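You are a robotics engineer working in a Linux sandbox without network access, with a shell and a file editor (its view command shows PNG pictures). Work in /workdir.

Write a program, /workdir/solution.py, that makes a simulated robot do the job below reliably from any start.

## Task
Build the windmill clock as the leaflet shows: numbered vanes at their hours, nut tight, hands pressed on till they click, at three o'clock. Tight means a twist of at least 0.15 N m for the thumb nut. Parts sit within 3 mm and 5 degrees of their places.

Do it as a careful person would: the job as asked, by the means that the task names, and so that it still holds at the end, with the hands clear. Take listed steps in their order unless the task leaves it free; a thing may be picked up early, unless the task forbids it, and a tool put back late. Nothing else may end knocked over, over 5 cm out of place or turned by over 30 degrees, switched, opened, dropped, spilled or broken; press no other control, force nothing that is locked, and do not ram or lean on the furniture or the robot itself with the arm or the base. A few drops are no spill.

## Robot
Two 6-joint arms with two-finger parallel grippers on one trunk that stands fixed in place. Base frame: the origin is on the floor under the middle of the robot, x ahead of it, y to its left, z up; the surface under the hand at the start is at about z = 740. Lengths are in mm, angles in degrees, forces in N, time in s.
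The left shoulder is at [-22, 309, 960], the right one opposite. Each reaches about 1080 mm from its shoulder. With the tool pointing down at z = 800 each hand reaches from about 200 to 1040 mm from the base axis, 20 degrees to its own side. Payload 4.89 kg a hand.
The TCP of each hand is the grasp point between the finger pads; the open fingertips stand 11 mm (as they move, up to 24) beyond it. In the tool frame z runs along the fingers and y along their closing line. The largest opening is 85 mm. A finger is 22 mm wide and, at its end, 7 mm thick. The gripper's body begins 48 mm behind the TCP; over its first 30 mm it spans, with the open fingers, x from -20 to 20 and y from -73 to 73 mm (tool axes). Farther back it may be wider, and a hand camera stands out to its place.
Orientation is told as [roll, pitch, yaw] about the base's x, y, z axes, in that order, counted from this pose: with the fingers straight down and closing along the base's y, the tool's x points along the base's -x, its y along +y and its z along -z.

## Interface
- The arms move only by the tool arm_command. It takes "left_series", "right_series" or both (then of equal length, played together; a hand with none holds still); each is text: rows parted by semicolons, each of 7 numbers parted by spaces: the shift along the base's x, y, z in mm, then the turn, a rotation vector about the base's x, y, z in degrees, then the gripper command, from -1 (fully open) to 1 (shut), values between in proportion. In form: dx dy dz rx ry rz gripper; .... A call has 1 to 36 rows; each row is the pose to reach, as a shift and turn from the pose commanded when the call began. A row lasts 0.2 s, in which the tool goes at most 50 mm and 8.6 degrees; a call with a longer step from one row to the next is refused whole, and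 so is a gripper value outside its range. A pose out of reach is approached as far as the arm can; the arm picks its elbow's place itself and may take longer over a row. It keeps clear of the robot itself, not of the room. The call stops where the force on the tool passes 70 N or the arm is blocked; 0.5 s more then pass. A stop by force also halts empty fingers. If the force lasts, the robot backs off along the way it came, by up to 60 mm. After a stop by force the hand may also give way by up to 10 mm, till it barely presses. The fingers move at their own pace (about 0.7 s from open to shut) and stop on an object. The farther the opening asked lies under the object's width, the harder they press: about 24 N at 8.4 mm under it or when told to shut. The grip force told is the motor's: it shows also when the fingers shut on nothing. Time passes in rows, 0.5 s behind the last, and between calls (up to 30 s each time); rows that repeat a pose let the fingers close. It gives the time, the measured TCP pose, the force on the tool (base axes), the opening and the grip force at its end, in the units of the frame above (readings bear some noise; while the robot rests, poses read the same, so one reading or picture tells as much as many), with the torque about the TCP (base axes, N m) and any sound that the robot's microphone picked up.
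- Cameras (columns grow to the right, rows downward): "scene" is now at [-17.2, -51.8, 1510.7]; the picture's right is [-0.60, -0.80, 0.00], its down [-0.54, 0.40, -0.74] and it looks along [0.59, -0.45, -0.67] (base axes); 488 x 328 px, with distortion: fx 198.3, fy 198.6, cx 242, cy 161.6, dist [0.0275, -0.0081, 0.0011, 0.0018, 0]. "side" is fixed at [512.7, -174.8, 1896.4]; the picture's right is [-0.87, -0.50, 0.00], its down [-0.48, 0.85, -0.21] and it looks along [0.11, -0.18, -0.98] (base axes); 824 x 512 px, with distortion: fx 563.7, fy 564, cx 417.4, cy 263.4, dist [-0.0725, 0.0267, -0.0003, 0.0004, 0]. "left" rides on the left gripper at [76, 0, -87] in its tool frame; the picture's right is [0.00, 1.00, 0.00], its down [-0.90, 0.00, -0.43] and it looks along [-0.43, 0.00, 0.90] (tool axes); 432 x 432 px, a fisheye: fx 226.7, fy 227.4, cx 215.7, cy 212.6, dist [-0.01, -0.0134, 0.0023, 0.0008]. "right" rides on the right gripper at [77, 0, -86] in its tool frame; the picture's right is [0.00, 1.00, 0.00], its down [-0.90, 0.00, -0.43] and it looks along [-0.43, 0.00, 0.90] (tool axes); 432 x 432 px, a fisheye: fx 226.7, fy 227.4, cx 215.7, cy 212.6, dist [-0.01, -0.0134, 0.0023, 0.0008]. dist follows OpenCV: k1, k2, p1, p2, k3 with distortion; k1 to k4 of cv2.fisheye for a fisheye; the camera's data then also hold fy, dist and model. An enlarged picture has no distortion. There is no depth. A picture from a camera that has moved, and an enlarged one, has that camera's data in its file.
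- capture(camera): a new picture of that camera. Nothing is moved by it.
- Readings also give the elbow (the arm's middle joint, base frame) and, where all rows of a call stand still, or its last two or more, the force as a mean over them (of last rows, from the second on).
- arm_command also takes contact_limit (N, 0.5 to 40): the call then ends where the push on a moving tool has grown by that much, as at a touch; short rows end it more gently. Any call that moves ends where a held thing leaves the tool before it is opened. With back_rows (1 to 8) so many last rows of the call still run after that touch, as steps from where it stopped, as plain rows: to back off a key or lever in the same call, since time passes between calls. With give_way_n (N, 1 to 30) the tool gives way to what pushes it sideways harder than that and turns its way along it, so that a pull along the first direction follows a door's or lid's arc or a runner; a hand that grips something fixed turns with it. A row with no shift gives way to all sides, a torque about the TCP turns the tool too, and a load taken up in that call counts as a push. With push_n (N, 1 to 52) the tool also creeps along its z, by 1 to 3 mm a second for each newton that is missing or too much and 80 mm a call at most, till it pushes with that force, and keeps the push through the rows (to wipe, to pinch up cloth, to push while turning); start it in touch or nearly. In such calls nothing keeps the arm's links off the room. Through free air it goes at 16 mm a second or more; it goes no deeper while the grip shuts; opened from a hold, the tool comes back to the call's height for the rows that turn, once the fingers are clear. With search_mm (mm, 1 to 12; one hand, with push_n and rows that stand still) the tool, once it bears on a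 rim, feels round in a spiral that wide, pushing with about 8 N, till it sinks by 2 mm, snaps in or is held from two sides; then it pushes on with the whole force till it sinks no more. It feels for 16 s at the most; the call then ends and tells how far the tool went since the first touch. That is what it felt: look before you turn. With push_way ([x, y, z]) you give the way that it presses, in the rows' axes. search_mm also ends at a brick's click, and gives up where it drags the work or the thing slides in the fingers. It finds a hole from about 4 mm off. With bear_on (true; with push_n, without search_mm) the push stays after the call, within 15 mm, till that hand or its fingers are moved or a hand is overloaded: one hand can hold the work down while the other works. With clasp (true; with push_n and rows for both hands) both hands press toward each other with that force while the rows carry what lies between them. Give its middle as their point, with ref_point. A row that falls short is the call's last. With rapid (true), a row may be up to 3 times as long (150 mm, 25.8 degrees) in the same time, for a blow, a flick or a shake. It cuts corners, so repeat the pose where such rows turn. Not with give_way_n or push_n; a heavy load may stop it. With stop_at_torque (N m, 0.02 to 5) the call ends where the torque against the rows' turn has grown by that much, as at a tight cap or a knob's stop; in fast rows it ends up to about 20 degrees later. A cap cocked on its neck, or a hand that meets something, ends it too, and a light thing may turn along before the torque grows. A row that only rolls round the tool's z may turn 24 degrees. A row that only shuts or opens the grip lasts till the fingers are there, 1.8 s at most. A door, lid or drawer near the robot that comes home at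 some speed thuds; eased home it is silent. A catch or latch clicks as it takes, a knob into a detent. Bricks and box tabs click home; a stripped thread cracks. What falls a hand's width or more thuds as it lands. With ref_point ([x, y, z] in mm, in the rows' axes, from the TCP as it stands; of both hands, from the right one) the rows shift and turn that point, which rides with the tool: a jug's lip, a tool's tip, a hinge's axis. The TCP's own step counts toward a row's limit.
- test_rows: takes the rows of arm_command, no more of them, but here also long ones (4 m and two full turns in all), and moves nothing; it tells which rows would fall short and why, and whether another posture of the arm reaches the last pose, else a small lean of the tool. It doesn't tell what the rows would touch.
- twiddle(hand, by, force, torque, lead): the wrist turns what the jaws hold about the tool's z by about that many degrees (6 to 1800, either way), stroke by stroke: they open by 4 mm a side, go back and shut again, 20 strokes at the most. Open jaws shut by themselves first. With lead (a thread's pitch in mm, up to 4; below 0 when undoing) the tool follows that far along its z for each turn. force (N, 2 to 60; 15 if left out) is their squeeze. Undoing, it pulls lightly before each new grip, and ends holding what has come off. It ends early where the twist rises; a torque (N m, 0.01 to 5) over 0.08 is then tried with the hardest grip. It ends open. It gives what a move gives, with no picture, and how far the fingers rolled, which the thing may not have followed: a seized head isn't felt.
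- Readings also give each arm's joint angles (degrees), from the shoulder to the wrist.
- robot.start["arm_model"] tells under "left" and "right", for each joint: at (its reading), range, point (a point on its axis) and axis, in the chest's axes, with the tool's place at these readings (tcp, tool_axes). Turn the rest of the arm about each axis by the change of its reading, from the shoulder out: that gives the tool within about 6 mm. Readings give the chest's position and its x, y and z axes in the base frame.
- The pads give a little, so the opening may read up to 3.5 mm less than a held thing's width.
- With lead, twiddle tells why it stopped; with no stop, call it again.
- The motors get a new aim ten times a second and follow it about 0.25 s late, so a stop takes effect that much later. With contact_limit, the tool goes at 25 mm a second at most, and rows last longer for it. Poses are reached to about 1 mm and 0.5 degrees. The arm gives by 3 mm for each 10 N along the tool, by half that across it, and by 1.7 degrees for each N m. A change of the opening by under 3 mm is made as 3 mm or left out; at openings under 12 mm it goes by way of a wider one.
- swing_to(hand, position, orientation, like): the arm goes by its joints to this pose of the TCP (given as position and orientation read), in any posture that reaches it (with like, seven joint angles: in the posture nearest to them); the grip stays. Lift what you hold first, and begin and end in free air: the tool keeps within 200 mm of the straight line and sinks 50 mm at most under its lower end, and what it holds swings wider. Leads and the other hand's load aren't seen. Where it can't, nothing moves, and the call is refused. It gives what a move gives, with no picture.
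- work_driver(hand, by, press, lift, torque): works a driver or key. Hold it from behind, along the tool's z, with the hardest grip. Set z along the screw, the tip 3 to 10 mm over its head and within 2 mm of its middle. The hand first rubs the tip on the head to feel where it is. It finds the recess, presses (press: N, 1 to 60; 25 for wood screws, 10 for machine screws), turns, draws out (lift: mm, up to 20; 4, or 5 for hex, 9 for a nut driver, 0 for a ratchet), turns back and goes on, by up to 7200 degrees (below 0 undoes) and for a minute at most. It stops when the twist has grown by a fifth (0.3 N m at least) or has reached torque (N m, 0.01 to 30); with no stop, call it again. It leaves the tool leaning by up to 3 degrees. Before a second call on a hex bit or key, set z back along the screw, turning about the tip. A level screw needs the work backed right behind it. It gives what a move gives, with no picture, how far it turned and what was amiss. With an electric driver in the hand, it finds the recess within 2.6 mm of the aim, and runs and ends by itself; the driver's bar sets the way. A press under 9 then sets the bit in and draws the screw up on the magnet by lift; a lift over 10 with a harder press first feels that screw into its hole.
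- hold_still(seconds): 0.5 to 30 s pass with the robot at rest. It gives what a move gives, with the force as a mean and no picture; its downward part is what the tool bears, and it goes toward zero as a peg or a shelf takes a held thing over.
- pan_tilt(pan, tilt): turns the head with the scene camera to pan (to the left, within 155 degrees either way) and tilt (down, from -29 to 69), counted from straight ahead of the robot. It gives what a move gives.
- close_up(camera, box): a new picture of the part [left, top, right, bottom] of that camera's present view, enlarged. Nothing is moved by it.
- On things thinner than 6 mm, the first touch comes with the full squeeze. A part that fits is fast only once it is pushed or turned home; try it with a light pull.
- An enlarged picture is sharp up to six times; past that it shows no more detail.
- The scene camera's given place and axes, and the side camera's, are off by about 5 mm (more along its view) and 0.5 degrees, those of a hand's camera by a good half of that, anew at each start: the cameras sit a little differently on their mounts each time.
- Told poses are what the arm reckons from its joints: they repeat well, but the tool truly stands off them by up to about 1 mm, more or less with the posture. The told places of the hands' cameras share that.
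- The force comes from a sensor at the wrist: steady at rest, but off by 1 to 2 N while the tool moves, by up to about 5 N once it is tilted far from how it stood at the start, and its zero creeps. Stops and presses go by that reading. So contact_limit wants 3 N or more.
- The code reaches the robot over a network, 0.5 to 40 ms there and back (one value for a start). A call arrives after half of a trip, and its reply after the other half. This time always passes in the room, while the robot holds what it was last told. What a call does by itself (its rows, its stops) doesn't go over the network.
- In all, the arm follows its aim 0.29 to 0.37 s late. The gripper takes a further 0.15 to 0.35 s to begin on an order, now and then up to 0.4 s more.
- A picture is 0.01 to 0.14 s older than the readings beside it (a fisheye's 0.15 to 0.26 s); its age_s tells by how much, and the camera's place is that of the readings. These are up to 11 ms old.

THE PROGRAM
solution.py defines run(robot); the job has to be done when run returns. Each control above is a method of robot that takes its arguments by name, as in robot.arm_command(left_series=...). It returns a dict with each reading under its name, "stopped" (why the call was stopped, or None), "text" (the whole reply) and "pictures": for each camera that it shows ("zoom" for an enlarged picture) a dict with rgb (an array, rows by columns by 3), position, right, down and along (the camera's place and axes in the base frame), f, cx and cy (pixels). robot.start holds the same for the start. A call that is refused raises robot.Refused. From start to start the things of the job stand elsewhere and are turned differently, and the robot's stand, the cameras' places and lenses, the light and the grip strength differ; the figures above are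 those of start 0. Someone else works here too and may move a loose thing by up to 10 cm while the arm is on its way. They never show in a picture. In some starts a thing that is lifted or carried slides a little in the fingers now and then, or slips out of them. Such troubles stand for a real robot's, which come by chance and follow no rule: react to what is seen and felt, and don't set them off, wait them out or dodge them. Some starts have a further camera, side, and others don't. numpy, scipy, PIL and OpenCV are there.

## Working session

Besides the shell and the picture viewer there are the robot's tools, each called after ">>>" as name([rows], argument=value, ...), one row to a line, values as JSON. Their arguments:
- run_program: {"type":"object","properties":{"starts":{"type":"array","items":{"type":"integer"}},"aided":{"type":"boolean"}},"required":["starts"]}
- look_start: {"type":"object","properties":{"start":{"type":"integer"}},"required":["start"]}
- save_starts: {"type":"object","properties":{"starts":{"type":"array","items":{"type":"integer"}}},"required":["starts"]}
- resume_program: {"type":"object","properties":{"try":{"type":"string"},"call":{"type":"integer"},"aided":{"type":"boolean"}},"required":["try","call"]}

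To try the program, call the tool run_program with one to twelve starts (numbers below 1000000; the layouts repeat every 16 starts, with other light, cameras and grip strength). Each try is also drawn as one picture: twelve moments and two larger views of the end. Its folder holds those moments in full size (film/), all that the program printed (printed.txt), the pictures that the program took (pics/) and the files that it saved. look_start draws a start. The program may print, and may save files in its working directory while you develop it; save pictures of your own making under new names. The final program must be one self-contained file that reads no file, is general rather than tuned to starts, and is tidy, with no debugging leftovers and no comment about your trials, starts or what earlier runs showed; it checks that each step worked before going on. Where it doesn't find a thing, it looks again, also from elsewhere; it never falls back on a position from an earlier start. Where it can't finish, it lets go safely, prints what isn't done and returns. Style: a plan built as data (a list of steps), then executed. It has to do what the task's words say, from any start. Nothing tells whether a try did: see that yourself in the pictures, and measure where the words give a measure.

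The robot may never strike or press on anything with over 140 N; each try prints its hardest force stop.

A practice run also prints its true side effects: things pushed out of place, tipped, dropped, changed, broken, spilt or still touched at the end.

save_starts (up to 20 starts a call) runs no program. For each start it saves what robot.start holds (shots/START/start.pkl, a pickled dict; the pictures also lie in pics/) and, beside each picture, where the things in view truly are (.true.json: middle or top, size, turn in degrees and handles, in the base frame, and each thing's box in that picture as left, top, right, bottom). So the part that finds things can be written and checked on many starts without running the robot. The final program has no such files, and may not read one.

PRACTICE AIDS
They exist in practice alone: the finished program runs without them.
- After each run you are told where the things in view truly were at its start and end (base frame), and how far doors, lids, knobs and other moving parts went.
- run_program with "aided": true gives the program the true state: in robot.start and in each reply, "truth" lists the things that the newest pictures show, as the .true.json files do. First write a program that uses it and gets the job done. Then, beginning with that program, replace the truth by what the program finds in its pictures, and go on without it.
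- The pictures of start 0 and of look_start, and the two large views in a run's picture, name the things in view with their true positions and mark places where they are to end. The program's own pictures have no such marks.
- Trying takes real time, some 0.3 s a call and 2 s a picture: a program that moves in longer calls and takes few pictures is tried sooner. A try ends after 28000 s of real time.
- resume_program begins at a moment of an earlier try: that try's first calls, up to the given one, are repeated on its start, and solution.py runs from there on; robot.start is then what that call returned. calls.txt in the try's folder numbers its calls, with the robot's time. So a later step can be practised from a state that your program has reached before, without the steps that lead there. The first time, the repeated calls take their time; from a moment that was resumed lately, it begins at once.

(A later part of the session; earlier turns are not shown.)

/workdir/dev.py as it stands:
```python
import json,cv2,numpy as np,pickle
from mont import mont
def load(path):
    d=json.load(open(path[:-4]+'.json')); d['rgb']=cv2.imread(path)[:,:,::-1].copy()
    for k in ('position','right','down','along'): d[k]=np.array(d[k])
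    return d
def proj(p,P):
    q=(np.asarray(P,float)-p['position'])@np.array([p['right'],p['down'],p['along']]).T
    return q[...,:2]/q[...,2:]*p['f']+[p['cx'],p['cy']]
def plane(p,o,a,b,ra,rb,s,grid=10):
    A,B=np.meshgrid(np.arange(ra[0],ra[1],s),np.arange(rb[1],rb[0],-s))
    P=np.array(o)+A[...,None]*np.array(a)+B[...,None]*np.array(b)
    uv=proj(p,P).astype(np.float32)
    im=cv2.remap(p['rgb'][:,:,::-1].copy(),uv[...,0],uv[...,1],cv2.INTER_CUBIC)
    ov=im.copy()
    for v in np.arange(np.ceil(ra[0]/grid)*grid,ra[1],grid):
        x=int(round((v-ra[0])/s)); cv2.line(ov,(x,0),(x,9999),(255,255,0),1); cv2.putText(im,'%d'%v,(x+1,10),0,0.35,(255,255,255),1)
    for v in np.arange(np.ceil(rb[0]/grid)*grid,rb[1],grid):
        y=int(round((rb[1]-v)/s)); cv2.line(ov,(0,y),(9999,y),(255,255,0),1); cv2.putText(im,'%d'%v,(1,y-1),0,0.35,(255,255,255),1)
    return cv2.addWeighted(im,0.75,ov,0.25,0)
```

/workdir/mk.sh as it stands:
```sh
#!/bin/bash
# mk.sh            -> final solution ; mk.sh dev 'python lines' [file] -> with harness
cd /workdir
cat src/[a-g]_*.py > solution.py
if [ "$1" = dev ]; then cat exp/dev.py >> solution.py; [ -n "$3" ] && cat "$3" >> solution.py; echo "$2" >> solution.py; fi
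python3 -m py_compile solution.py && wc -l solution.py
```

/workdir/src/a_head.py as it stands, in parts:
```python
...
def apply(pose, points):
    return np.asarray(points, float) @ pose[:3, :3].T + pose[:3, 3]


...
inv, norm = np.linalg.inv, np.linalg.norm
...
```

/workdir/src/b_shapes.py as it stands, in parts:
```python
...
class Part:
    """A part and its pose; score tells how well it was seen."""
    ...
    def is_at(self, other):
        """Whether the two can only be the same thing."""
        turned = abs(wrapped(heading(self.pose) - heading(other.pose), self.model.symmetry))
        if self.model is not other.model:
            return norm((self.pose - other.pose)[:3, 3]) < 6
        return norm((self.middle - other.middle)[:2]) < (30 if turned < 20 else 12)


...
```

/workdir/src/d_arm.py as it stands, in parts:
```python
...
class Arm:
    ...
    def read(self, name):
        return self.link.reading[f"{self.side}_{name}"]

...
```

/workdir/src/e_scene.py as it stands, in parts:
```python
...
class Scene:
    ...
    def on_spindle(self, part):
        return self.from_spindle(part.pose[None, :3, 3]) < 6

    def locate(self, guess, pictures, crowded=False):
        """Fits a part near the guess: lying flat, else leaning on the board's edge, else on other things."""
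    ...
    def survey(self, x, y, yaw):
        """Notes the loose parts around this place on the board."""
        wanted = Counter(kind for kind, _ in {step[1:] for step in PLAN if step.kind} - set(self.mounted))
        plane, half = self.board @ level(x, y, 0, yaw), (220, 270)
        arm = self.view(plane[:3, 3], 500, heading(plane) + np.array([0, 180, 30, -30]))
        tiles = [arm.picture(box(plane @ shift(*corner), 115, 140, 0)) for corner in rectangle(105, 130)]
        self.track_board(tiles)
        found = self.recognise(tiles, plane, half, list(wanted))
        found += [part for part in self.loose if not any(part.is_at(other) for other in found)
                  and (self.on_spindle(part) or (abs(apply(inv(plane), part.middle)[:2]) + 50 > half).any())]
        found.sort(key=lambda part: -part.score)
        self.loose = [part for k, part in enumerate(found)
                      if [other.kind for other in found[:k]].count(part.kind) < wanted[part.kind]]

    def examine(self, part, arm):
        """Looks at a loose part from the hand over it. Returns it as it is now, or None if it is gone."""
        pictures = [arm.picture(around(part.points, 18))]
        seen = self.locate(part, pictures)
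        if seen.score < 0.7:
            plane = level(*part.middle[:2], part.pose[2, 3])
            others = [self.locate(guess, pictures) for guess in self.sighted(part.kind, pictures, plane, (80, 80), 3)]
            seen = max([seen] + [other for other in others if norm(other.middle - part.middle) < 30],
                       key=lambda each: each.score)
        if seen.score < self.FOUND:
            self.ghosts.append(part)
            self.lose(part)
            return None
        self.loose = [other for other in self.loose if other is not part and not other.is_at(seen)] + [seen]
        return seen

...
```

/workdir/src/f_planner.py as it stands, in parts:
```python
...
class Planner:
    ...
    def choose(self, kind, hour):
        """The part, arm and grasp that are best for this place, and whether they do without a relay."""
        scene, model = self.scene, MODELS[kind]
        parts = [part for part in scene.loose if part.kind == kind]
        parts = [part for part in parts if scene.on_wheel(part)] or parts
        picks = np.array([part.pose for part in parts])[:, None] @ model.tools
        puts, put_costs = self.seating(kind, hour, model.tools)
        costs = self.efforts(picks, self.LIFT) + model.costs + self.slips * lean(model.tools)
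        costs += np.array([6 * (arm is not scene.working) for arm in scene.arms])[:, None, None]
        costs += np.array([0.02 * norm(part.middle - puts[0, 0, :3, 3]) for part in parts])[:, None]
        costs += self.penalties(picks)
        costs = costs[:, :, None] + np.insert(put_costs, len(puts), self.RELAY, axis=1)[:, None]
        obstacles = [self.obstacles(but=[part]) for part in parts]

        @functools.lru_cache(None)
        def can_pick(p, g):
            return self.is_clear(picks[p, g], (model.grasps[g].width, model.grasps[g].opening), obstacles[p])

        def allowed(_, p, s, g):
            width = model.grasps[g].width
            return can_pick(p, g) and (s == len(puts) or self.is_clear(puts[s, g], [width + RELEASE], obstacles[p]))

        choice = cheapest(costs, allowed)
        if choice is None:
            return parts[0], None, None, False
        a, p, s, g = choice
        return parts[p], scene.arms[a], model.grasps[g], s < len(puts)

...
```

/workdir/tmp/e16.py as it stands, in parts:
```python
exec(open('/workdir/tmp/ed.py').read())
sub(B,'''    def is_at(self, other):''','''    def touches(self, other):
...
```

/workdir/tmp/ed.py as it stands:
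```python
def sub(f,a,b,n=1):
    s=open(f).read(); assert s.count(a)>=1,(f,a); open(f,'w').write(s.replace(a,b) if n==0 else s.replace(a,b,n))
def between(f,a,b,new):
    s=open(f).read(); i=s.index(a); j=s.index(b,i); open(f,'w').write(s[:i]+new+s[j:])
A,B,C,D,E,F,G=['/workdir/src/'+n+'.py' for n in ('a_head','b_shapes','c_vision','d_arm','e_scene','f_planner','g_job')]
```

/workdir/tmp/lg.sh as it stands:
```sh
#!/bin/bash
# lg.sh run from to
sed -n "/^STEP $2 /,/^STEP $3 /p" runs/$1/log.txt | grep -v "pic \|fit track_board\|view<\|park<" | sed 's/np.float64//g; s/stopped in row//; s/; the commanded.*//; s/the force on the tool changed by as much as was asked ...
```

```bash
cd /workdir && cat > tmp/e17.py <<'EOF'
exec(open('/workdir/tmp/ed.py').read())
sub(E,'''        seen = self.locate(part, pictures)
        if seen.score < 0.7:
''','''        seen = self.locate(part, pictures)
        if seen.score < 0.8:      # it may lie on a thing that it hides
            higher = self.locate(seen, pictures, crowded=True)
            seen = higher if higher.score > seen.score + 0.04 else seen
        if seen.score < 0.7:
''')
sub(E,'''        found += [part for part in self.loose if not any(part.is_at(other) for other in found)
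                  and (self.on_spindle(part) or (abs(apply(inv(plane), part.middle)[:2]) + 50 > half).any())]
        found.sort(key=lambda part: -part.score)
''','''        missed = [part for part in self.loose if not any(map(part.is_at, found))]
        aside = [part for part in missed
                 if self.on_spindle(part) or (abs(apply(inv(plane), part.middle)[:2]) + 50 > half).any()]
        buried = [Part(part.kind, part.pose, self.FOUND) for part in missed
                  if part not in aside and any(map(part.touches, found))]
        found = sorted(found + aside + buried, key=lambda part: -part.score)
''')
sub(F,'''        costs += np.array([0.02 * norm(part.middle - puts[0, 0, :3, 3]) for part in parts])[:, None]
''','''        costs += np.array([0.02 * norm(part.middle - puts[0, 0, :3, 3]) + 100 * (part.score < 0.65)
                           for part in parts])[:, None]
''')
EOF
python3 tmp/e17.py; grep -B6 -A6 "out of reach" runs/047_*/log.txt | cut -c1-220; tmp/lg.sh 047_start164 5 6 170 | head -30;  tmp/lg.sh 047_start186 5 6 170 | head -30
```

```text
runs/047_start160/log.txt-#252 pic left calibrate<approach
runs/047_start160/log.txt-#253 pic left calibrate<approach
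runs/047_start160/log.txt-#254 t440/737 arm_ l view<calibrate  (639.6 -418.3 891.3) (-10.0 -38.9 -40.5) w 85.2 F (-0.4 0.4 1.3) Mz -0.07  
runs/047_start160/log.txt-#256 pic left calibrate<approach
runs/047_start160/log.txt-#257 pic left calibrate<approach
runs/047_start160/log.txt-#258 t444/743 arm_ l view<calibrate  (605.4 -435.8 880.7) (27.7 -19.8 -113.3) w 85.2 F (-0.2 0.7 1.1) Mz -0.07  
runs/047_start160/log.txt:   text: left hand out of reach, approached as far as the arm can: row 10 (row 10: the arm would meet the other arm; short by 5.0 mm and 9.0 degrees)
runs/047_start160/log.txt-#260 pic left calibrate<approach
runs/047_start160/log.txt-#261 pic left calibrate<approach
runs/047_start160/log.txt-  == calibrate ('[650.8 -459.8 748.2 | yaw -45.3 lean 0.0]', '(2.0 -0.9 -5.3 -0.0 -0.0 -0.0)') cpu 7.8
runs/047_start160/log.txt-#262 t455/760 arm_ l approach<take  (820.8 -181.7 876.3) (-42.5 3.5 33.2) w 47.2 F (-1.2 0.5 1.0) Mz 0.0  
runs/047_start160/log.txt-#263 t459/763 arm_ l approach<take  (945.7 -34.5 795.9) (-0.3 48.1 117.3) w 47.2 F (-0.7 1.1 2.2) Mz -0.07  
runs/047_start160/log.txt-#265 pic left examine<approach
STEP 5 set vane (plain at 1) call 104
  == choose (('plain', 1), '[699.2 -178.9 748.8 | yaw 0.3 lean 0.0]', 'left', '[12.7 0.0 24.8 | yaw 180.0 lean 6.0]', 1.7999999999999998, 40, 56, np.True_)
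#105 t175/340 arm_ l approach<take  (707.0 -179.1 819.0) (0.2 -6.1 0.5) w 56.4 F (0.5 -0.3 0.8) Mz 0.02  
  == examine ('plain', '[699.2 -179.0 749.3 | yaw 0.0 lean 0.0]', (0.85), '(-0.0 -0.2 0.5 0.0 0.0 -0.3)')
#108 t177/344 arm_ l take<bring  (709.0 -179.0 798.5) (0.1 -6.1 0.0) w 56.4 F (0.3 -0.4 0.8) Mz 0.02  
#109 t179/348 arm_ l take<bring {'contact_limit': 7} (711.5 -179.4 778.4) (0.3 -6.1 0.0) w 56.4 F (0.2 0.0 2.3) Mz 0.01  STOP  6 (left hand): 
#110 t180/351 arm_ l set_opening<take  (711.5 -179.5 778.5) (0.2 -6.1 0.0) w 56.4 F (0.3 0.2 2.0) Mz 0.01  
#111 t181/353 arm_ l take<bring  (707.3 -179.3 818.8) (0.1 -6.1 0.0) w 56.4 F (0.5 -0.6 0.2) Mz 0.0  
PRINT set vane (plain at 1): the fingers did not get hold of the plain
  == find_wheel [784.2 36.1 749.3 | yaw 0.1 lean 0.0]
     fit track_wheel 2490 0.71 [784.0 36.0 749.3 | yaw 0.0 lean 0.0] (-0.2 -0.1 -0.0 0.0 -0.0 -0.1)
  == amiss []
STEP 5 set vane (plain at 1) call 120
  == survey (((-25.739955572774566), (-214.89045961151248), 0), [('plain', '[699.4 251.3 749.3 | yaw 0.1 lean 0.0]', (0.93)), ('plain', '[859.1 251.6 749.3 | yaw 0.1 lean
  == choose (('plain', 1), '[745.3 -147.8 749.3 | yaw 3.1 lean 0.0]', 'right', '[-3.0 0.0 24.3 | yaw 180.0 lean 0.0]', 4.5, 34, 50, np.False_)
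#128 t213/414 arm_ r approach<take  (742.0 -147.3 819.1) (-0.2 0.3 2.9) w 50.0 F (0.1 0.3 1.0) Mz -0.01  
  == examine ('plain', '[745.9 -148.6 747.9 | yaw 3.0 lean 1.0]', (0.86), '(0.6 -0.8 -1.3 -1.0 -0.1 -0.1)')
#131 t215/418 arm_ r take<bring  (743.0 -147.7 796.3) (-1.1 0.0 2.9) w 50.0 F (0.4 -0.1 0.5) Mz -0.01  
#132 t217/420 arm_ r take<bring {'contact_limit': 7} (742.9 -148.6 772.0) (-1.0 0.0 2.9) w 50.0 F (0.4 0.0 0.7) Mz -0.02  
#133 t219/425 arm_ r set_opening<take  (743.0 -148.2 772.3) (-1.0 0.0 3.0) w 34.4 F (0.2 0.1 0.7) Mz -0.03  
  == free_spot [724.4 -162.2 749.3 | yaw -59.7 lean 0.0]
#134 t223/430 arm_ r carry<set_down  (722.8 -159.5 792.3) (-0.1 0.0 -59.7) w 34.4 F (0.4 0.1 0.3) Mz -0.02  
#135 t225/434 arm_ r set_down<bring {'contact_limit': 4} (722.9 -159.4 772.8) (-0.1 -0.1 -59.7) w 34.4 F (0.2 0.5 1.2) Mz -0.01  STOP  10 (right hand): 
#136 t227/437 arm_ r set_opening<let_go  (722.9 -159.3 772.8) (-0.1 -0.1 -59.7) w 43.3 F (0.2 0.4 0.6) Mz -0.03  
#137 t228/439 arm_ r let_go<set_down  (722.9 -159.3 817.5) (-0.1 -0.1 -59.7) w 43.3 F (0.4 0.1 0.4) Mz -0.02  
  == choose (('plain', 1), '[724.4 -162.2 749.3 | yaw -59.7 lean 0.0]', 'right', '[15.0 0.0 23.7 | yaw 180.0 lean 0.0]', 0.0, 40, 56, np.True_)
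#138 t230/440 arm_ r approach<take  (732.0 -175.1 818.1) (-0.1 -0.1 -59.7) w 56.4 F (0.3 0.0 0.5) Mz 0.0  
  == examine ('plain', '[724.8 -161.2 747.5 | yaw -59.5 lean 0.3]', (0.89), '(0.4 1.0 -1.8 -0.1 -0.2 0.2)')
#141 t232/444 arm_ r take<bring  (732.3 -174.0 795.0) (-0.1 -0.1 -59.7) w 56.4 F (0.3 0.4 0.9) Mz -0.01  
#142 t234/446 arm_ r take<bring {'contact_limit': 7} (732.2 -173.7 771.1) (-0.1 -0.1 -59.7) w 56.4 F (0.4 0.0 0.6) Mz -0.02  
STEP 5 set vane (plain at 1) call 87
  == choose (('plain', 1), '[439.9 -550.9 749.6 | yaw -45.2 lean 0.0]', 'right', '[15.0 0.0 23.7 | yaw 180.0 lean 0.0]', 0.0, 40, 56, np.True_)
#88 t154/322 arm_ r approach<take  (449.5 -561.8 818.4) (0.2 -0.1 -45.3) w 56.4 F (-0.5 0.0 0.9) Mz -0.01  
  == examine ('plain', '[439.5 -550.6 749.6 | yaw -45.0 lean 0.0]', (0.84), '(-0.4 0.3 0.0 0.0 0.0 0.1)')
#91 t156/326 arm_ r take<bring  (449.4 -561.2 797.0) (0.2 -0.1 -45.3) w 56.4 F (-0.2 0.1 0.5) Mz 0.01  
#92 t158/330 arm_ r take<bring {'contact_limit': 7} (449.5 -561.8 777.5) (0.1 0.0 -45.3) w 56.8 F (0.1 -0.3 1.6) Mz 0.03  STOP  6 (right hand): 
#93 t159/333 arm_ r set_opening<take  (449.5 -561.8 777.5) (0.2 -0.1 -45.3) w 56.8 F (-0.0 0.1 2.1) Mz 0.01  
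#94 t160/335 arm_ r take<bring  (449.4 -561.7 817.8) (0.2 -0.1 -45.3) w 56.4 F (0.1 0.4 0.4) Mz -0.01  
PRINT set vane (plain at 1): the fingers did not get hold of the plain
  == find_wheel [651.8 -458.5 749.6 | yaw -45.1 lean 0.0]
     fit track_wheel 2490 0.64 [651.8 -458.4 749.6 | yaw -45.1 lean 0.0] (-0.0 0.1 0.0 -0.0 -0.0 0.0)
  == amiss []
STEP 5 set vane (plain at 1) call 103
  == survey (((-25.295409454827357), (-215.22642728799048), 0), [('plain', '[790.4 -199.2 749.6 | yaw 135.0 lean 0.0]', (0.96)), ('plain', '[743.7 -246.2 749.6 | yaw -45.
  == choose (('plain', 1), '[856.7 -359.2 749.6 | yaw -45.0 lean 0.0]', 'right', '[15.0 0.0 23.7 | yaw 180.0 lean 0.0]', 0.0, 40, 56, np.True_)
#110 t187/385 arm_ r approach<take  (866.9 -370.3 817.9) (0.2 0.0 -45.3) w 56.4 F (0.6 0.4 0.8) Mz 0.01  
  == examine ('plain', '[856.8 -359.2 749.6 | yaw -45.0 lean 0.0]', (0.9), '(0.1 -0.1 0.0 0.0 0.0 -0.0)')
#113 t189/388 arm_ r take<bring  (867.0 -370.4 797.3) (0.2 0.0 -45.3) w 56.4 F (0.1 0.2 1.1) Mz 0.02  
#114 t191/390 arm_ r take<bring {'contact_limit': 7} (866.9 -370.5 773.4) (0.2 0.0 -45.3) w 56.4 F (0.0 0.3 1.5) Mz 0.03  
#115 t193/394 arm_ r set_opening<take  (866.9 -370.5 773.3) (0.2 0.0 -45.3) w 39.6 F (-0.0 0.2 1.1) Mz 0.03  
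#116 t197/399 arm_ r carry<bring  (677.6 -562.3 811.3) (0.5 0.1 -75.5) w 39.6 F (0.1 0.4 1.1) Mz 0.02  
     fit measure_load 264 0.75 [674.8 -546.6 787.6 | yaw -75.0 lean 0.3] (-0.0 0.8 -0.0 0.0 0.0 0.3)
     fit track_wheel 2490 0.68 [651.8 -458.2 749.6 | yaw -45.0 lean 0.0] (0.0 0.2 -0.0 -0.0 -0.0 0.1)
#119 t201/406 arm_ r settle<set_vane {'contact_limit': 9} (678.0 -562.4 793.1) (0.5 0.0 -75.5) w 39.6 F (0.0 0.0 3.7) Mz 0.01  
  == settle -0.2
#120 t202/408 arm_ r set_opening<let_go  (678.2 -562.7 792.3) (0.5 0.1 -76.0) w 48.4 F (0.1 0.2 1.8) Mz -0.01  
#121 t203/410 arm_ r let_go<release  (678.4 -562.5 836.2) (0.5 0.0 -76.0) w 48.4 F (0.2 0.0 0.2) Mz -0.02  
     fit track_wheel 2490 0.71 [651.5 -458.5 749.6 | yaw -45.0 lean 0.0] (-0.3 -0.3 -0.0 -0.0 -0.0 0.0)
STEP 6 set vane (plain at 2) call 123
```

```bash
cd /workdir && ./mk.sh dev ''
```

```text
1928 solution.py
```

>>> run_program(starts=[169,176,177,178,180,182,184,187,188,190,191,185])

```text
start 169: the program ran to its end; ended at 877 s after 534 calls; force stops 0; side effects: none; picture: runs/048_start169/film.png
truly, at the start (base frame, mm): plain vane middle [750.0, -180.0, 753.0], turned -90.0 degrees; plain vane middle [750.0, 250.0, 753.0], turned -90.0 degrees; number three vane middle [910.0, 316.0, 754.0], turned 90.0 degrees; plain vane middle [750.0, -312.0, 753.0], turned -90.0 degrees; plain vane middle [750.0, 316.0, 753.0], turned 90.0 degrees; number six vane middle [750.0, -246.0, 754.0], turned 90.0 degrees; plain vane middle [745.0, 487.0, 753.0], turned -128.0 degrees; plain vane middle [910.0, 250.0, 753.0], turned -90.0 degrees; number nine vane middle [750.0, 382.0, 754.0], turned -90.0 degrees; plain vane middle [910.0, 382.0, 753.0], turned -90.0 degrees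; plain vane middle [952.0, 480.0, 753.0], turned 135.0 degrees; hub cover middle [949.0, -206.0, 757.0], turned -2.0 degrees; thumb nut middle [794.0, -380.0, 754.0], turned 117.0 degrees; hour hand middle [914.0, -314.0, 754.0], turned 22.0 degrees; minute hand middle [851.0, -465.0, 750.0], turned 170.0 degrees; clock frame middle [852.0, 35.0, 787.0], turned -90.0 degrees
truly, at the end (base frame, mm): plain vane middle [913.0, -10.0, 773.0], turned -120.0 degrees; plain vane middle [880.0, -45.0, 773.0], turned -150.0 degrees; number three vane middle [833.0, -56.0, 774.0], turned 179.0 degrees; plain vane middle [914.0, 81.0, 773.0], turned -60.0 degrees; plain vane middle [754.0, -10.0, 773.0], turned 120.0 degrees; number six vane middle [742.0, 36.0, 774.0], turned 90.0 degrees; plain vane middle [880.0, 116.0, 773.0], turned -30.0 degrees; plain vane middle [787.0, -44.0, 773.0], turned 149.0 degrees; number nine vane middle [834.0, 128.0, 774.0], turned 0.0 degrees; plain vane middle [789.0, 116.0, 773.0], turned 30.0 degrees; plain vane middle [755.0, 83.0, 773.0], turned 60.0 degrees; hub cover middle [834.0, 36.0, 786.0], turned -8.0 degrees; thumb nut middle [834.0, 36.0, 799.0], turned 99.0 degrees; hour hand middle [834.0, 3.0, 811.0], turned -91.0 degrees; minute hand middle [884.0, 35.0, 822.0], turned -90.0 degrees
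set vane (plain at 7): the plain was held up on its way
The nut is tight: it bore 0.26 N m.
press hand (minute hand at 12): the minute hand slipped out of the fingers
reached step 22 of 22 calls 534 t 876.8 real 1939

start 176: the program ran to its end; ended at 1189 s after 846 calls; force stops 0; side effects: none; picture: runs/048_start176/film.png
truly, at the start (base frame, mm): plain vane middle [439.0, -551.0, 753.0], turned -135.0 degrees; plain vane middle [743.0, -247.0, 753.0], turned -135.0 degrees; number three vane middle [902.0, -314.0, 754.0], turned 45.0 degrees; plain vane middle [345.0, -645.0, 753.0], turned -135.0 degrees; plain vane middle [789.0, -201.0, 753.0], turned 45.0 degrees; number six vane middle [392.0, -598.0, 754.0], turned 45.0 degrees; plain vane middle [934.0, -92.0, 753.0], turned 149.0 degrees; plain vane middle [856.0, -360.0, 753.0], turned -135.0 degrees; number nine vane middle [836.0, -154.0, 754.0], turned -135.0 degrees; plain vane middle [949.0, -267.0, 753.0], turned -135.0 degrees; plain vane middle [1027.0, -177.0, 749.0], turned -135.0 degrees; hub cover middle [562.0, -712.0, 757.0], turned 20.0 degrees; thumb nut middle [311.0, -713.0, 754.0], turned 162.0 degrees; hour hand middle [440.0, -744.0, 754.0], turned -45.0 degrees; minute hand middle [351.0, -794.0, 754.0], turned 93.0 degrees
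truly, at the end (base frame, mm): plain vane middle [675.0, -546.0, 773.0], turned -165.0 degrees; plain vane middle [564.0, -480.0, 773.0], turned 104.0 degrees; number three vane middle [587.0, -521.0, 774.0], turned 134.0 degrees; plain vane middle [677.0, -369.0, 773.0], turned -16.0 degrees; plain vane middle [564.0, -432.0, 773.0], turned 74.0 degrees; number six vane middle [588.0, -391.0, 774.0], turned 45.0 degrees; plain vane middle [742.0, -434.0, 773.0], turned -76.0 degrees; plain vane middle [628.0, -546.0, 773.0], turned 164.0 degrees; number nine vane middle [719.0, -393.0, 774.0], turned -45.0 degrees; plain vane middle [630.0, -368.0, 773.0], turned 15.0 degrees; plain vane middle [741.0, -482.0, 773.0], turned -105.0 degrees; hub cover middle [653.0, -457.0, 786.0], turned 23.0 degrees; thumb nut middle [652.0, -457.0, 799.0], turned 145.0 degrees; hour hand middle [629.0, -480.0, 811.0], turned -136.0 degrees; minute hand middle [688.0, -492.0, 822.0], turned -135.0 degrees; clock frame middle [664.0, -469.0, 787.0], turned -136.0 degrees
set vane (plain at 8): the fingers did not get hold of the plain
start nut (nut at 12): the nut slipped out of the fingers
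tighten nut (nut at 12): the nut is not tight on the cover
The nut is tight: it bore 0.26 N m.
reached step 22 of 22 calls 846 t 1188.9 real 3882

start 177: the program ran to its end; ended at 931 s after 601 calls; force stops 0; side effects: none; picture: runs/048_start177/film.png
truly, at the start (base frame, mm): plain vane middle [750.0, -230.0, 753.0], turned -90.0 degrees; plain vane middle [750.0, 200.0, 753.0], turned -90.0 degrees; number three vane middle [910.0, 266.0, 754.0], turned 90.0 degrees; plain vane middle [750.0, -362.0, 753.0], turned -90.0 degrees; plain vane middle [750.0, 266.0, 753.0], turned 90.0 degrees; number six vane middle [750.0, -296.0, 754.0], turned 90.0 degrees; plain vane middle [721.0, 425.0, 753.0], turned -110.0 degrees; plain vane middle [910.0, 200.0, 753.0], turned -90.0 degrees; number nine vane middle [750.0, 332.0, 754.0], turned -90.0 degrees; plain vane middle [910.0, 332.0, 753.0], turned -90.0 degrees; plain vane middle [888.0, 433.0, 753.0], turned 113.0 degrees; hub cover middle [939.0, -259.0, 757.0], turned 12.0 degrees; thumb nut middle [783.0, -476.0, 750.0], turned -110.0 degrees; hour hand middle [888.0, -365.0, 754.0], turned 0.0 degrees; minute hand middle [905.0, -420.0, 754.0], turned -90.0 degrees
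truly, at the end (base frame, mm): plain vane middle [913.0, -61.0, 773.0], turned -121.0 degrees; plain vane middle [786.0, -95.0, 773.0], turned 150.0 degrees; number three vane middle [833.0, -107.0, 774.0], turned 180.0 degrees; plain vane middle [879.0, -94.0, 773.0], turned -150.0 degrees; plain vane middle [754.0, 31.0, 773.0], turned 60.0 degrees; number six vane middle [741.0, -14.0, 774.0], turned 90.0 degrees; plain vane middle [880.0, 64.0, 773.0], turned -30.0 degrees; plain vane middle [753.0, -61.0, 773.0], turned 120.0 degrees; number nine vane middle [834.0, 78.0, 774.0], turned 0.0 degrees; plain vane middle [788.0, 65.0, 773.0], turned 30.0 degrees; plain vane middle [914.0, 31.0, 773.0], turned -60.0 degrees; hub cover middle [833.0, -15.0, 786.0], turned 11.0 degrees; thumb nut middle [833.0, -15.0, 799.0], turned 8.0 degrees; hour hand middle [833.0, -47.0, 811.0], turned -90.0 degrees; minute hand middle [883.0, -15.0, 822.0], turned -90.0 degrees
set vane (IX at 9): the IX slipped out of the fingers
set vane (plain at 1): the plain slipped out of the fingers
set vane (plain at 11): the plain was held up on its way
start nut (nut at 12): the nut slipped out of the fingers
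The nut is tight: it bore 0.27 N m.
reached step 22 of 22 calls 601 t 930.6 real 2026

start 178: the program ran to its end; ended at 812 s after 496 calls; force stops 0; side effects: none; picture: runs/048_start178/film.png
truly, at the start (base frame, mm): plain vane middle [700.0, -180.0, 753.0], turned -90.0 degrees; plain vane middle [700.0, 250.0, 753.0], turned -90.0 degrees; number three vane middle [860.0, 316.0, 754.0], turned 90.0 degrees; plain vane middle [700.0, -312.0, 753.0], turned -90.0 degrees; plain vane middle [700.0, 316.0, 753.0], turned 90.0 degrees; number six vane middle [700.0, -246.0, 754.0], turned 90.0 degrees; plain vane middle [700.0, 448.0, 753.0], turned 90.0 degrees; plain vane middle [860.0, 250.0, 753.0], turned -90.0 degrees; number nine vane middle [700.0, 382.0, 754.0], turned -90.0 degrees; plain vane middle [860.0, 382.0, 753.0], turned -90.0 degrees; plain vane middle [970.0, 510.0, 748.0], turned -159.0 degrees; hub cover middle [844.0, -214.0, 757.0], turned -179.0 degrees; thumb nut middle [699.0, -411.0, 754.0], turned 28.0 degrees; hour hand middle [838.0, -315.0, 754.0], turned 0.0 degrees; minute hand middle [894.0, -428.0, 745.0], turned -95.0 degrees; clock frame middle [802.0, 35.0, 787.0], turned -90.0 degrees
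truly, at the end (base frame, mm): plain vane middle [865.0, -9.0, 773.0], turned -120.0 degrees; plain vane middle [739.0, -42.0, 773.0], turned 150.0 degrees; number three vane middle [785.0, -55.0, 774.0], turned 180.0 degrees; plain vane middle [832.0, 117.0, 773.0], turned -30.0 degrees; plain vane middle [705.0, -8.0, 773.0], turned 120.0 degrees; number six vane middle [693.0, 38.0, 774.0], turned 90.0 degrees; plain vane middle [706.0, 84.0, 773.0], turned 60.0 degrees; plain vane middle [831.0, -42.0, 773.0], turned -150.0 degrees; number nine vane middle [786.0, 130.0, 774.0], turned 0.0 degrees; plain vane middle [740.0, 118.0, 773.0], turned 30.0 degrees; plain vane middle [865.0, 83.0, 773.0], turned -60.0 degrees; hub cover middle [785.0, 38.0, 786.0], turned -170.0 degrees; thumb nut middle [785.0, 38.0, 799.0], turned 10.0 degrees; hour hand middle [785.0, 5.0, 811.0], turned -90.0 degrees; minute hand middle [835.0, 37.0, 822.0], turned -90.0 degrees
set vane (plain at 5): the plain slipped out of the fingers
The nut is tight: it bore 0.27 N m.
press hand (hour hand at 3): the hour hand slipped out of the fingers
reached step 22 of 22 calls 496 t 812.4 real 1753

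start 180: the program ran to its end; ended at 750 s after 476 calls; force stops 0; side effects: none; picture: runs/048_start180/film.png
truly, at the start (base frame, mm): plain vane middle [700.0, -180.0, 753.0], turned -90.0 degrees; plain vane middle [700.0, 250.0, 753.0], turned -90.0 degrees; number three vane middle [860.0, 316.0, 754.0], turned 90.0 degrees; plain vane middle [700.0, -312.0, 753.0], turned -90.0 degrees; plain vane middle [700.0, 316.0, 753.0], turned 90.0 degrees; number six vane middle [700.0, -246.0, 754.0], turned 90.0 degrees; plain vane middle [687.0, 469.0, 753.0], turned 116.0 degrees; plain vane middle [860.0, 250.0, 753.0], turned -90.0 degrees; number nine vane middle [700.0, 382.0, 754.0], turned -90.0 degrees; plain vane middle [860.0, 382.0, 753.0], turned -90.0 degrees; plain vane middle [847.0, 493.0, 753.0], turned -144.0 degrees; hub cover middle [860.0, -208.0, 757.0], turned 0.0 degrees; thumb nut middle [746.0, -422.0, 751.0], turned -56.0 degrees; hour hand middle [838.0, -315.0, 754.0], turned 0.0 degrees; minute hand middle [855.0, -370.0, 754.0], turned -90.0 degrees; clock frame middle [802.0, 35.0, 787.0], turned -90.0 degrees
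truly, at the end (base frame, mm): plain vane middle [864.0, -12.0, 773.0], turned -120.0 degrees; plain vane middle [738.0, -44.0, 773.0], turned 149.0 degrees; number three vane middle [784.0, -57.0, 774.0], turned 180.0 degrees; plain vane middle [865.0, 80.0, 773.0], turned -60.0 degrees; plain vane middle [704.0, -10.0, 773.0], turned 119.0 degrees; number six vane middle [692.0, 36.0, 774.0], turned 89.0 degrees; plain vane middle [831.0, 115.0, 773.0], turned -30.0 degrees; plain vane middle [830.0, -45.0, 773.0], turned -150.0 degrees; number nine vane middle [785.0, 127.0, 774.0], turned 0.0 degrees; plain vane middle [739.0, 115.0, 773.0], turned 29.0 degrees; plain vane middle [705.0, 81.0, 773.0], turned 59.0 degrees; hub cover middle [784.0, 35.0, 786.0], turned 23.0 degrees; thumb nut middle [784.0, 35.0, 799.0], turned -19.0 degrees; hour hand middle [784.0, 3.0, 811.0], turned -90.0 degrees; minute hand middle [834.0, 35.0, 822.0], turned -90.0 degrees
The nut is tight: it bore 0.26 N m.
reached step 22 of 22 calls 476 t 750.5 real 1613

start 182: the program ran to its end; ended at 901 s after 522 calls; force stops 0; side effects: none; picture: runs/048_start182/film.png
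truly, at the start (base frame, mm): plain vane middle [704.0, -195.0, 753.0], turned -91.0 degrees; plain vane middle [750.0, 200.0, 753.0], turned -90.0 degrees; number three vane middle [910.0, 266.0, 754.0], turned 90.0 degrees; plain vane middle [750.0, -362.0, 753.0], turned -90.0 degrees; plain vane middle [750.0, 266.0, 753.0], turned 90.0 degrees; number six vane middle [750.0, -296.0, 754.0], turned 90.0 degrees; plain vane middle [757.0, 455.0, 751.0], turned -151.0 degrees; plain vane middle [910.0, 200.0, 753.0], turned -90.0 degrees; number nine vane middle [750.0, 332.0, 754.0], turned -90.0 degrees; plain vane middle [910.0, 332.0, 753.0], turned -90.0 degrees; plain vane middle [995.0, 450.0, 751.0], turned -123.0 degrees; hub cover middle [920.0, -265.0, 757.0], turned -90.0 degrees; thumb nut middle [769.0, -446.0, 754.0], turned 103.0 degrees; hour hand middle [888.0, -365.0, 754.0], turned 0.0 degrees; minute hand middle [901.0, -473.0, 745.0], turned -88.0 degrees; clock frame middle [852.0, -15.0, 787.0], turned -90.0 degrees
truly, at the end (base frame, mm): plain vane middle [916.0, -61.0, 773.0], turned -120.0 degrees; plain vane middle [790.0, -95.0, 773.0], turned 150.0 degrees; number three vane middle [836.0, -107.0, 774.0], turned 179.0 degrees; plain vane middle [882.0, -95.0, 773.0], turned -150.0 degrees; plain vane middle [757.0, 31.0, 773.0], turned 60.0 degrees; number six vane middle [744.0, -15.0, 774.0], turned 90.0 degrees; plain vane middle [882.0, 64.0, 773.0], turned -30.0 degrees; plain vane middle [757.0, -61.0, 773.0], turned 120.0 degrees; number nine vane middle [837.0, 77.0, 774.0], turned 0.0 degrees; plain vane middle [791.0, 65.0, 773.0], turned 31.0 degrees; plain vane middle [917.0, 31.0, 773.0], turned -60.0 degrees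; hub cover middle [837.0, -15.0, 786.0], turned -65.0 degrees; thumb nut middle [837.0, -15.0, 799.0], turned 68.0 degrees; hour hand middle [837.0, -48.0, 811.0], turned -90.0 degrees; minute hand middle [886.0, -15.0, 822.0], turned -90.0 degrees
set vane (plain at 5): the fingers did not get hold of the plain
The nut is tight: it bore 0.26 N m.
reached step 22 of 22 calls 522 t 900.9 real 1912

start 184: the program ran to its end; ended at 797 s after 491 calls; force stops 0; side effects: none; picture: runs/048_start184/film.png
truly, at the start (base frame, mm): plain vane middle [750.0, -230.0, 753.0], turned -90.0 degrees; plain vane middle [750.0, 200.0, 753.0], turned -90.0 degrees; number three vane middle [910.0, 266.0, 754.0], turned 90.0 degrees; plain vane middle [750.0, -362.0, 753.0], turned -90.0 degrees; plain vane middle [750.0, 266.0, 753.0], turned 90.0 degrees; number six vane middle [750.0, -296.0, 754.0], turned 90.0 degrees; plain vane middle [706.0, 432.0, 753.0], turned 138.0 degrees; plain vane middle [910.0, 200.0, 753.0], turned -90.0 degrees; number nine vane middle [750.0, 332.0, 754.0], turned -90.0 degrees; plain vane middle [910.0, 332.0, 753.0], turned -90.0 degrees; plain vane middle [895.0, 436.0, 753.0], turned 173.0 degrees; hub cover middle [920.0, -265.0, 757.0], turned -90.0 degrees; thumb nut middle [734.0, -495.0, 745.0], turned -132.0 degrees; hour hand middle [888.0, -365.0, 754.0], turned 0.0 degrees; minute hand middle [890.0, -468.0, 754.0], turned -41.0 degrees; clock frame middle [852.0, -15.0, 787.0], turned -90.0 degrees
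truly, at the end (base frame, mm): plain vane middle [913.0, -63.0, 773.0], turned -121.0 degrees; plain vane middle [787.0, -95.0, 773.0], turned 150.0 degrees; number three vane middle [833.0, -108.0, 774.0], turned 180.0 degrees; plain vane middle [879.0, -96.0, 773.0], turned -151.0 degrees; plain vane middle [754.0, 31.0, 773.0], turned 59.0 degrees; number six vane middle [742.0, -15.0, 774.0], turned 89.0 degrees; plain vane middle [915.0, 29.0, 773.0], turned -61.0 degrees; plain vane middle [753.0, -61.0, 773.0], turned 119.0 degrees; number nine vane middle [835.0, 77.0, 774.0], turned -1.0 degrees; plain vane middle [789.0, 65.0, 773.0], turned 29.0 degrees; plain vane middle [881.0, 63.0, 773.0], turned -31.0 degrees; hub cover middle [834.0, -16.0, 786.0], turned -66.0 degrees; thumb nut middle [834.0, -16.0, 799.0], turned -143.0 degrees; hour hand middle [833.0, -48.0, 811.0], turned -91.0 degrees; minute hand middle [884.0, -16.0, 822.0], turned -90.0 degrees
The nut is tight: it bore 0.28 N m.
reached step 22 of 22 calls 491 t 797.1 real 1655

start 187: the program ran to its end; ended at 757 s after 471 calls; force stops 0; side effects: none; picture: runs/048_start187/film.png
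truly, at the start (base frame, mm): plain vane middle [700.0, -230.0, 753.0], turned -90.0 degrees; plain vane middle [700.0, 200.0, 753.0], turned -90.0 degrees; number three vane middle [860.0, 266.0, 754.0], turned 90.0 degrees; plain vane middle [700.0, -362.0, 753.0], turned -90.0 degrees; plain vane middle [700.0, 266.0, 753.0], turned 90.0 degrees; number six vane middle [700.0, -296.0, 754.0], turned 90.0 degrees; plain vane middle [680.0, 442.0, 752.0], turned 91.0 degrees; plain vane middle [860.0, 200.0, 753.0], turned -90.0 degrees; number nine vane middle [700.0, 332.0, 754.0], turned -90.0 degrees; plain vane middle [860.0, 332.0, 753.0], turned -90.0 degrees; plain vane middle [952.0, 410.0, 753.0], turned 84.0 degrees; hub cover middle [870.0, -265.0, 757.0], turned -90.0 degrees; thumb nut middle [714.0, -457.0, 754.0], turned 116.0 degrees; hour hand middle [838.0, -365.0, 754.0], turned 0.0 degrees; minute hand middle [849.0, -492.0, 745.0], turned -99.0 degrees; clock frame middle [802.0, -15.0, 787.0], turned -90.0 degrees
truly, at the end (base frame, mm): plain vane middle [867.0, -60.0, 773.0], turned -120.0 degrees; plain vane middle [833.0, -93.0, 773.0], turned -150.0 degrees; number three vane middle [787.0, -106.0, 774.0], turned -180.0 degrees; plain vane middle [741.0, -93.0, 773.0], turned 150.0 degrees; plain vane middle [707.0, -60.0, 773.0], turned 120.0 degrees; number six vane middle [695.0, -13.0, 774.0], turned 89.0 degrees; plain vane middle [867.0, 33.0, 773.0], turned -60.0 degrees; plain vane middle [741.0, 66.0, 773.0], turned 30.0 degrees; number nine vane middle [788.0, 79.0, 774.0], turned 0.0 degrees; plain vane middle [833.0, 66.0, 773.0], turned -30.0 degrees; plain vane middle [708.0, 33.0, 773.0], turned 60.0 degrees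; hub cover middle [787.0, -13.0, 786.0], turned -84.0 degrees; thumb nut middle [787.0, -13.0, 799.0], turned 100.0 degrees; hour hand middle [788.0, -46.0, 811.0], turned -89.0 degrees; minute hand middle [837.0, -13.0, 822.0], turned -90.0 degrees
The nut is tight: it bore 0.22 N m.
reached step 22 of 22 calls 471 t 757.0 real 1628

start 188: the program ran to its end; ended at 795 s after 505 calls; force stops 0; side effects: none; picture: runs/048_start188/film.png
truly, at the start (base frame, mm): plain vane middle [700.0, -180.0, 753.0], turned -90.0 degrees; plain vane middle [700.0, 250.0, 753.0], turned -90.0 degrees; number three vane middle [860.0, 316.0, 754.0], turned 90.0 degrees; plain vane middle [700.0, -312.0, 753.0], turned -90.0 degrees; plain vane middle [700.0, 316.0, 753.0], turned 90.0 degrees; number six vane middle [700.0, -246.0, 754.0], turned 90.0 degrees; plain vane middle [714.0, 461.0, 753.0], turned 74.0 degrees; plain vane middle [860.0, 250.0, 753.0], turned -90.0 degrees; number nine vane middle [700.0, 382.0, 754.0], turned -90.0 degrees; plain vane middle [860.0, 382.0, 753.0], turned -90.0 degrees; plain vane middle [860.0, 448.0, 753.0], turned 90.0 degrees; hub cover middle [881.0, -230.0, 757.0], turned -88.0 degrees; thumb nut middle [733.0, -367.0, 754.0], turned 114.0 degrees; hour hand middle [814.0, -348.0, 754.0], turned -44.0 degrees; minute hand middle [792.0, -446.0, 745.0], turned -95.0 degrees; clock frame middle [802.0, 35.0, 787.0], turned -90.0 degrees
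truly, at the end (base frame, mm): plain vane middle [864.0, -12.0, 773.0], turned -121.0 degrees; plain vane middle [829.0, -46.0, 773.0], turned -150.0 degrees; number three vane middle [783.0, -58.0, 774.0], turned 179.0 degrees; plain vane middle [865.0, 79.0, 773.0], turned -61.0 degrees; plain vane middle [737.0, -45.0, 773.0], turned 149.0 degrees; number six vane middle [692.0, 36.0, 774.0], turned 89.0 degrees; plain vane middle [705.0, 82.0, 773.0], turned 59.0 degrees; plain vane middle [703.0, -10.0, 773.0], turned 119.0 degrees; number nine vane middle [786.0, 126.0, 774.0], turned 0.0 degrees; plain vane middle [739.0, 115.0, 773.0], turned 29.0 degrees; plain vane middle [832.0, 114.0, 773.0], turned -30.0 degrees; hub cover middle [784.0, 35.0, 786.0], turned -95.0 degrees; thumb nut middle [784.0, 34.0, 799.0], turned 95.0 degrees; hour hand middle [784.0, 2.0, 811.0], turned -90.0 degrees; minute hand middle [834.0, 33.0, 822.0], turned -91.0 degrees
start nut (nut at 12): the nut slipped out of the fingers
The nut is tight: it bore 0.35 N m.
reached step 22 of 22 calls 505 t 794.5 real 1703

start 190: the program ran to its end; ended at 886 s after 544 calls; force stops 0; side effects: none; picture: runs/048_start190/film.png
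truly, at the start (base frame, mm): plain vane middle [800.0, -230.0, 753.0], turned -90.0 degrees; plain vane middle [800.0, 200.0, 753.0], turned -90.0 degrees; number three vane middle [960.0, 266.0, 754.0], turned 90.0 degrees; plain vane middle [800.0, -362.0, 753.0], turned -90.0 degrees; plain vane middle [800.0, 266.0, 753.0], turned 90.0 degrees; number six vane middle [800.0, -296.0, 754.0], turned 90.0 degrees; plain vane middle [788.0, 443.0, 752.0], turned 122.0 degrees; plain vane middle [960.0, 200.0, 753.0], turned -90.0 degrees; number nine vane middle [800.0, 332.0, 754.0], turned -90.0 degrees; plain vane middle [960.0, 332.0, 753.0], turned -90.0 degrees; plain vane middle [959.0, 438.0, 753.0], turned 105.0 degrees; hub cover middle [970.0, -265.0, 757.0], turned -90.0 degrees; thumb nut middle [789.0, -451.0, 754.0], turned -30.0 degrees; hour hand middle [938.0, -365.0, 754.0], turned 0.0 degrees; minute hand middle [884.0, -417.0, 754.0], turned 94.0 degrees
truly, at the end (base frame, mm): plain vane middle [964.0, -60.0, 773.0], turned -120.0 degrees; plain vane middle [838.0, -95.0, 773.0], turned 151.0 degrees; number three vane middle [884.0, -107.0, 774.0], turned -180.0 degrees; plain vane middle [930.0, -94.0, 773.0], turned -150.0 degrees; plain vane middle [805.0, -61.0, 773.0], turned 120.0 degrees; number six vane middle [793.0, -15.0, 774.0], turned 90.0 degrees; plain vane middle [964.0, 32.0, 773.0], turned -59.0 degrees; plain vane middle [930.0, 65.0, 773.0], turned -30.0 degrees; number nine vane middle [884.0, 77.0, 774.0], turned 0.0 degrees; plain vane middle [838.0, 65.0, 773.0], turned 31.0 degrees; plain vane middle [804.0, 31.0, 773.0], turned 60.0 degrees; hub cover middle [885.0, -14.0, 786.0], turned -86.0 degrees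; thumb nut middle [884.0, -15.0, 799.0], turned -52.0 degrees; hour hand middle [885.0, -47.0, 811.0], turned -89.0 degrees; minute hand middle [934.0, -15.0, 822.0], turned -90.0 degrees
set vane (plain at 7): the plain slipped out of the fingers
set vane (plain at 8): the plain was held up on its way
The nut is tight: it bore 0.27 N m.
reached step 22 of 22 calls 544 t 885.6 real 2103

start 191: the program ran to its end; ended at 385 s after 249 calls; force stops 0; side effects: none; picture: runs/048_start191/film.png
truly, at the start (base frame, mm): plain vane middle [750.0, -230.0, 753.0], turned -90.0 degrees; plain vane middle [750.0, 200.0, 753.0], turned -90.0 degrees; number three vane middle [910.0, 266.0, 754.0], turned 90.0 degrees; plain vane middle [750.0, -362.0, 753.0], turned -90.0 degrees; plain vane middle [750.0, 266.0, 753.0], turned 90.0 degrees; number six vane middle [750.0, -296.0, 754.0], turned 90.0 degrees; plain vane middle [724.0, 434.0, 753.0], turned -137.0 degrees; plain vane middle [910.0, 200.0, 753.0], turned -90.0 degrees; number nine vane middle [750.0, 332.0, 754.0], turned -90.0 degrees; plain vane middle [910.0, 332.0, 753.0], turned -90.0 degrees; plain vane middle [957.0, 457.0, 751.0], turned -133.0 degrees; hub cover middle [920.0, -265.0, 757.0], turned -90.0 degrees; thumb nut middle [800.0, -463.0, 754.0], turned 1.0 degrees; hour hand middle [888.0, -365.0, 754.0], turned 0.0 degrees; minute hand middle [925.0, -446.0, 754.0], turned 113.0 degrees; clock frame middle [852.0, -15.0, 787.0], turned -90.0 degrees
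truly, at the end (base frame, mm): plain vane middle [750.0, -230.0, 753.0], turned -90.0 degrees; plain vane middle [750.0, 200.0, 753.0], turned -90.0 degrees; number three vane middle [808.0, -106.0, 774.0], turned 180.0 degrees; plain vane middle [750.0, -362.0, 753.0], turned -90.0 degrees; plain vane middle [750.0, 266.0, 753.0], turned 90.0 degrees; number six vane middle [717.0, -13.0, 774.0], turned 90.0 degrees; plain vane middle [724.0, 434.0, 753.0], turned -137.0 degrees; plain vane middle [910.0, 200.0, 753.0], turned -90.0 degrees; number nine vane middle [750.0, 332.0, 754.0], turned -90.0 degrees; plain vane middle [910.0, 332.0, 753.0], turned -90.0 degrees; plain vane middle [957.0, 457.0, 751.0], turned -133.0 degrees; hub cover middle [920.0, -265.0, 757.0], turned -90.0 degrees; thumb nut middle [800.0, -463.0, 754.0], turned 1.0 degrees; hour hand middle [888.0, -365.0, 754.0], turned 0.0 degrees; minute hand middle [925.0, -446.0, 754.0], turned 113.0 degrees
set vane (VI at 6): the VI does not sit on its place
set vane (VI at 6): the VI does not sit on its place
set vane (VI at 6): the VI does not sit on its place
set vane (VI at 6): the VI does not sit on its place
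set vane (VI at 6): the VI does not sit on its place
set vane (VI at 6): the VI does not sit on its place
set vane (VI at 6): the VI does not sit on its place
reached step 3 of 22 calls 249 t 385.3 real 632

start 185: the program ran to its end; ended at 872 s after 535 calls; force stops 0; side effects: none; picture: runs/048_start185/film.png
truly, at the start (base frame, mm): plain vane middle [750.0, -180.0, 753.0], turned -90.0 degrees; plain vane middle [750.0, 250.0, 753.0], turned -90.0 degrees; number three vane middle [910.0, 316.0, 754.0], turned 90.0 degrees; plain vane middle [750.0, -312.0, 753.0], turned -90.0 degrees; plain vane middle [750.0, 316.0, 753.0], turned 90.0 degrees; number six vane middle [750.0, -246.0, 754.0], turned 90.0 degrees; plain vane middle [745.0, 487.0, 753.0], turned -128.0 degrees; plain vane middle [910.0, 250.0, 753.0], turned -90.0 degrees; number nine vane middle [750.0, 382.0, 754.0], turned -90.0 degrees; plain vane middle [910.0, 382.0, 753.0], turned -90.0 degrees; plain vane middle [952.0, 480.0, 753.0], turned 135.0 degrees; hub cover middle [949.0, -206.0, 757.0], turned -2.0 degrees; thumb nut middle [794.0, -380.0, 754.0], turned 117.0 degrees; hour hand middle [914.0, -314.0, 754.0], turned 22.0 degrees; minute hand middle [851.0, -465.0, 750.0], turned 170.0 degrees
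truly, at the end (base frame, mm): plain vane middle [881.0, -45.0, 773.0], turned -149.0 degrees; plain vane middle [789.0, -45.0, 773.0], turned 150.0 degrees; number three vane middle [835.0, -58.0, 774.0], turned 180.0 degrees; plain vane middle [915.0, 81.0, 773.0], turned -60.0 degrees; plain vane middle [755.0, -12.0, 773.0], turned 120.0 degrees; number six vane middle [743.0, 35.0, 774.0], turned 90.0 degrees; plain vane middle [881.0, 115.0, 773.0], turned -30.0 degrees; plain vane middle [915.0, -11.0, 773.0], turned -120.0 degrees; number nine vane middle [835.0, 127.0, 774.0], turned 0.0 degrees; plain vane middle [789.0, 114.0, 773.0], turned 30.0 degrees; plain vane middle [755.0, 81.0, 773.0], turned 60.0 degrees; hub cover middle [835.0, 35.0, 786.0], turned -4.0 degrees; thumb nut middle [835.0, 35.0, 799.0], turned 97.0 degrees; hour hand middle [835.0, 2.0, 811.0], turned -89.0 degrees; minute hand middle [885.0, 35.0, 822.0], turned -89.0 degrees
set vane (plain at 1): the plain slipped out of the fingers
set vane (plain at 7): the plain slipped out of the fingers
The nut is tight: it bore 0.27 N m.
reached step 22 of 22 calls 535 t 872.1 real 1858
```

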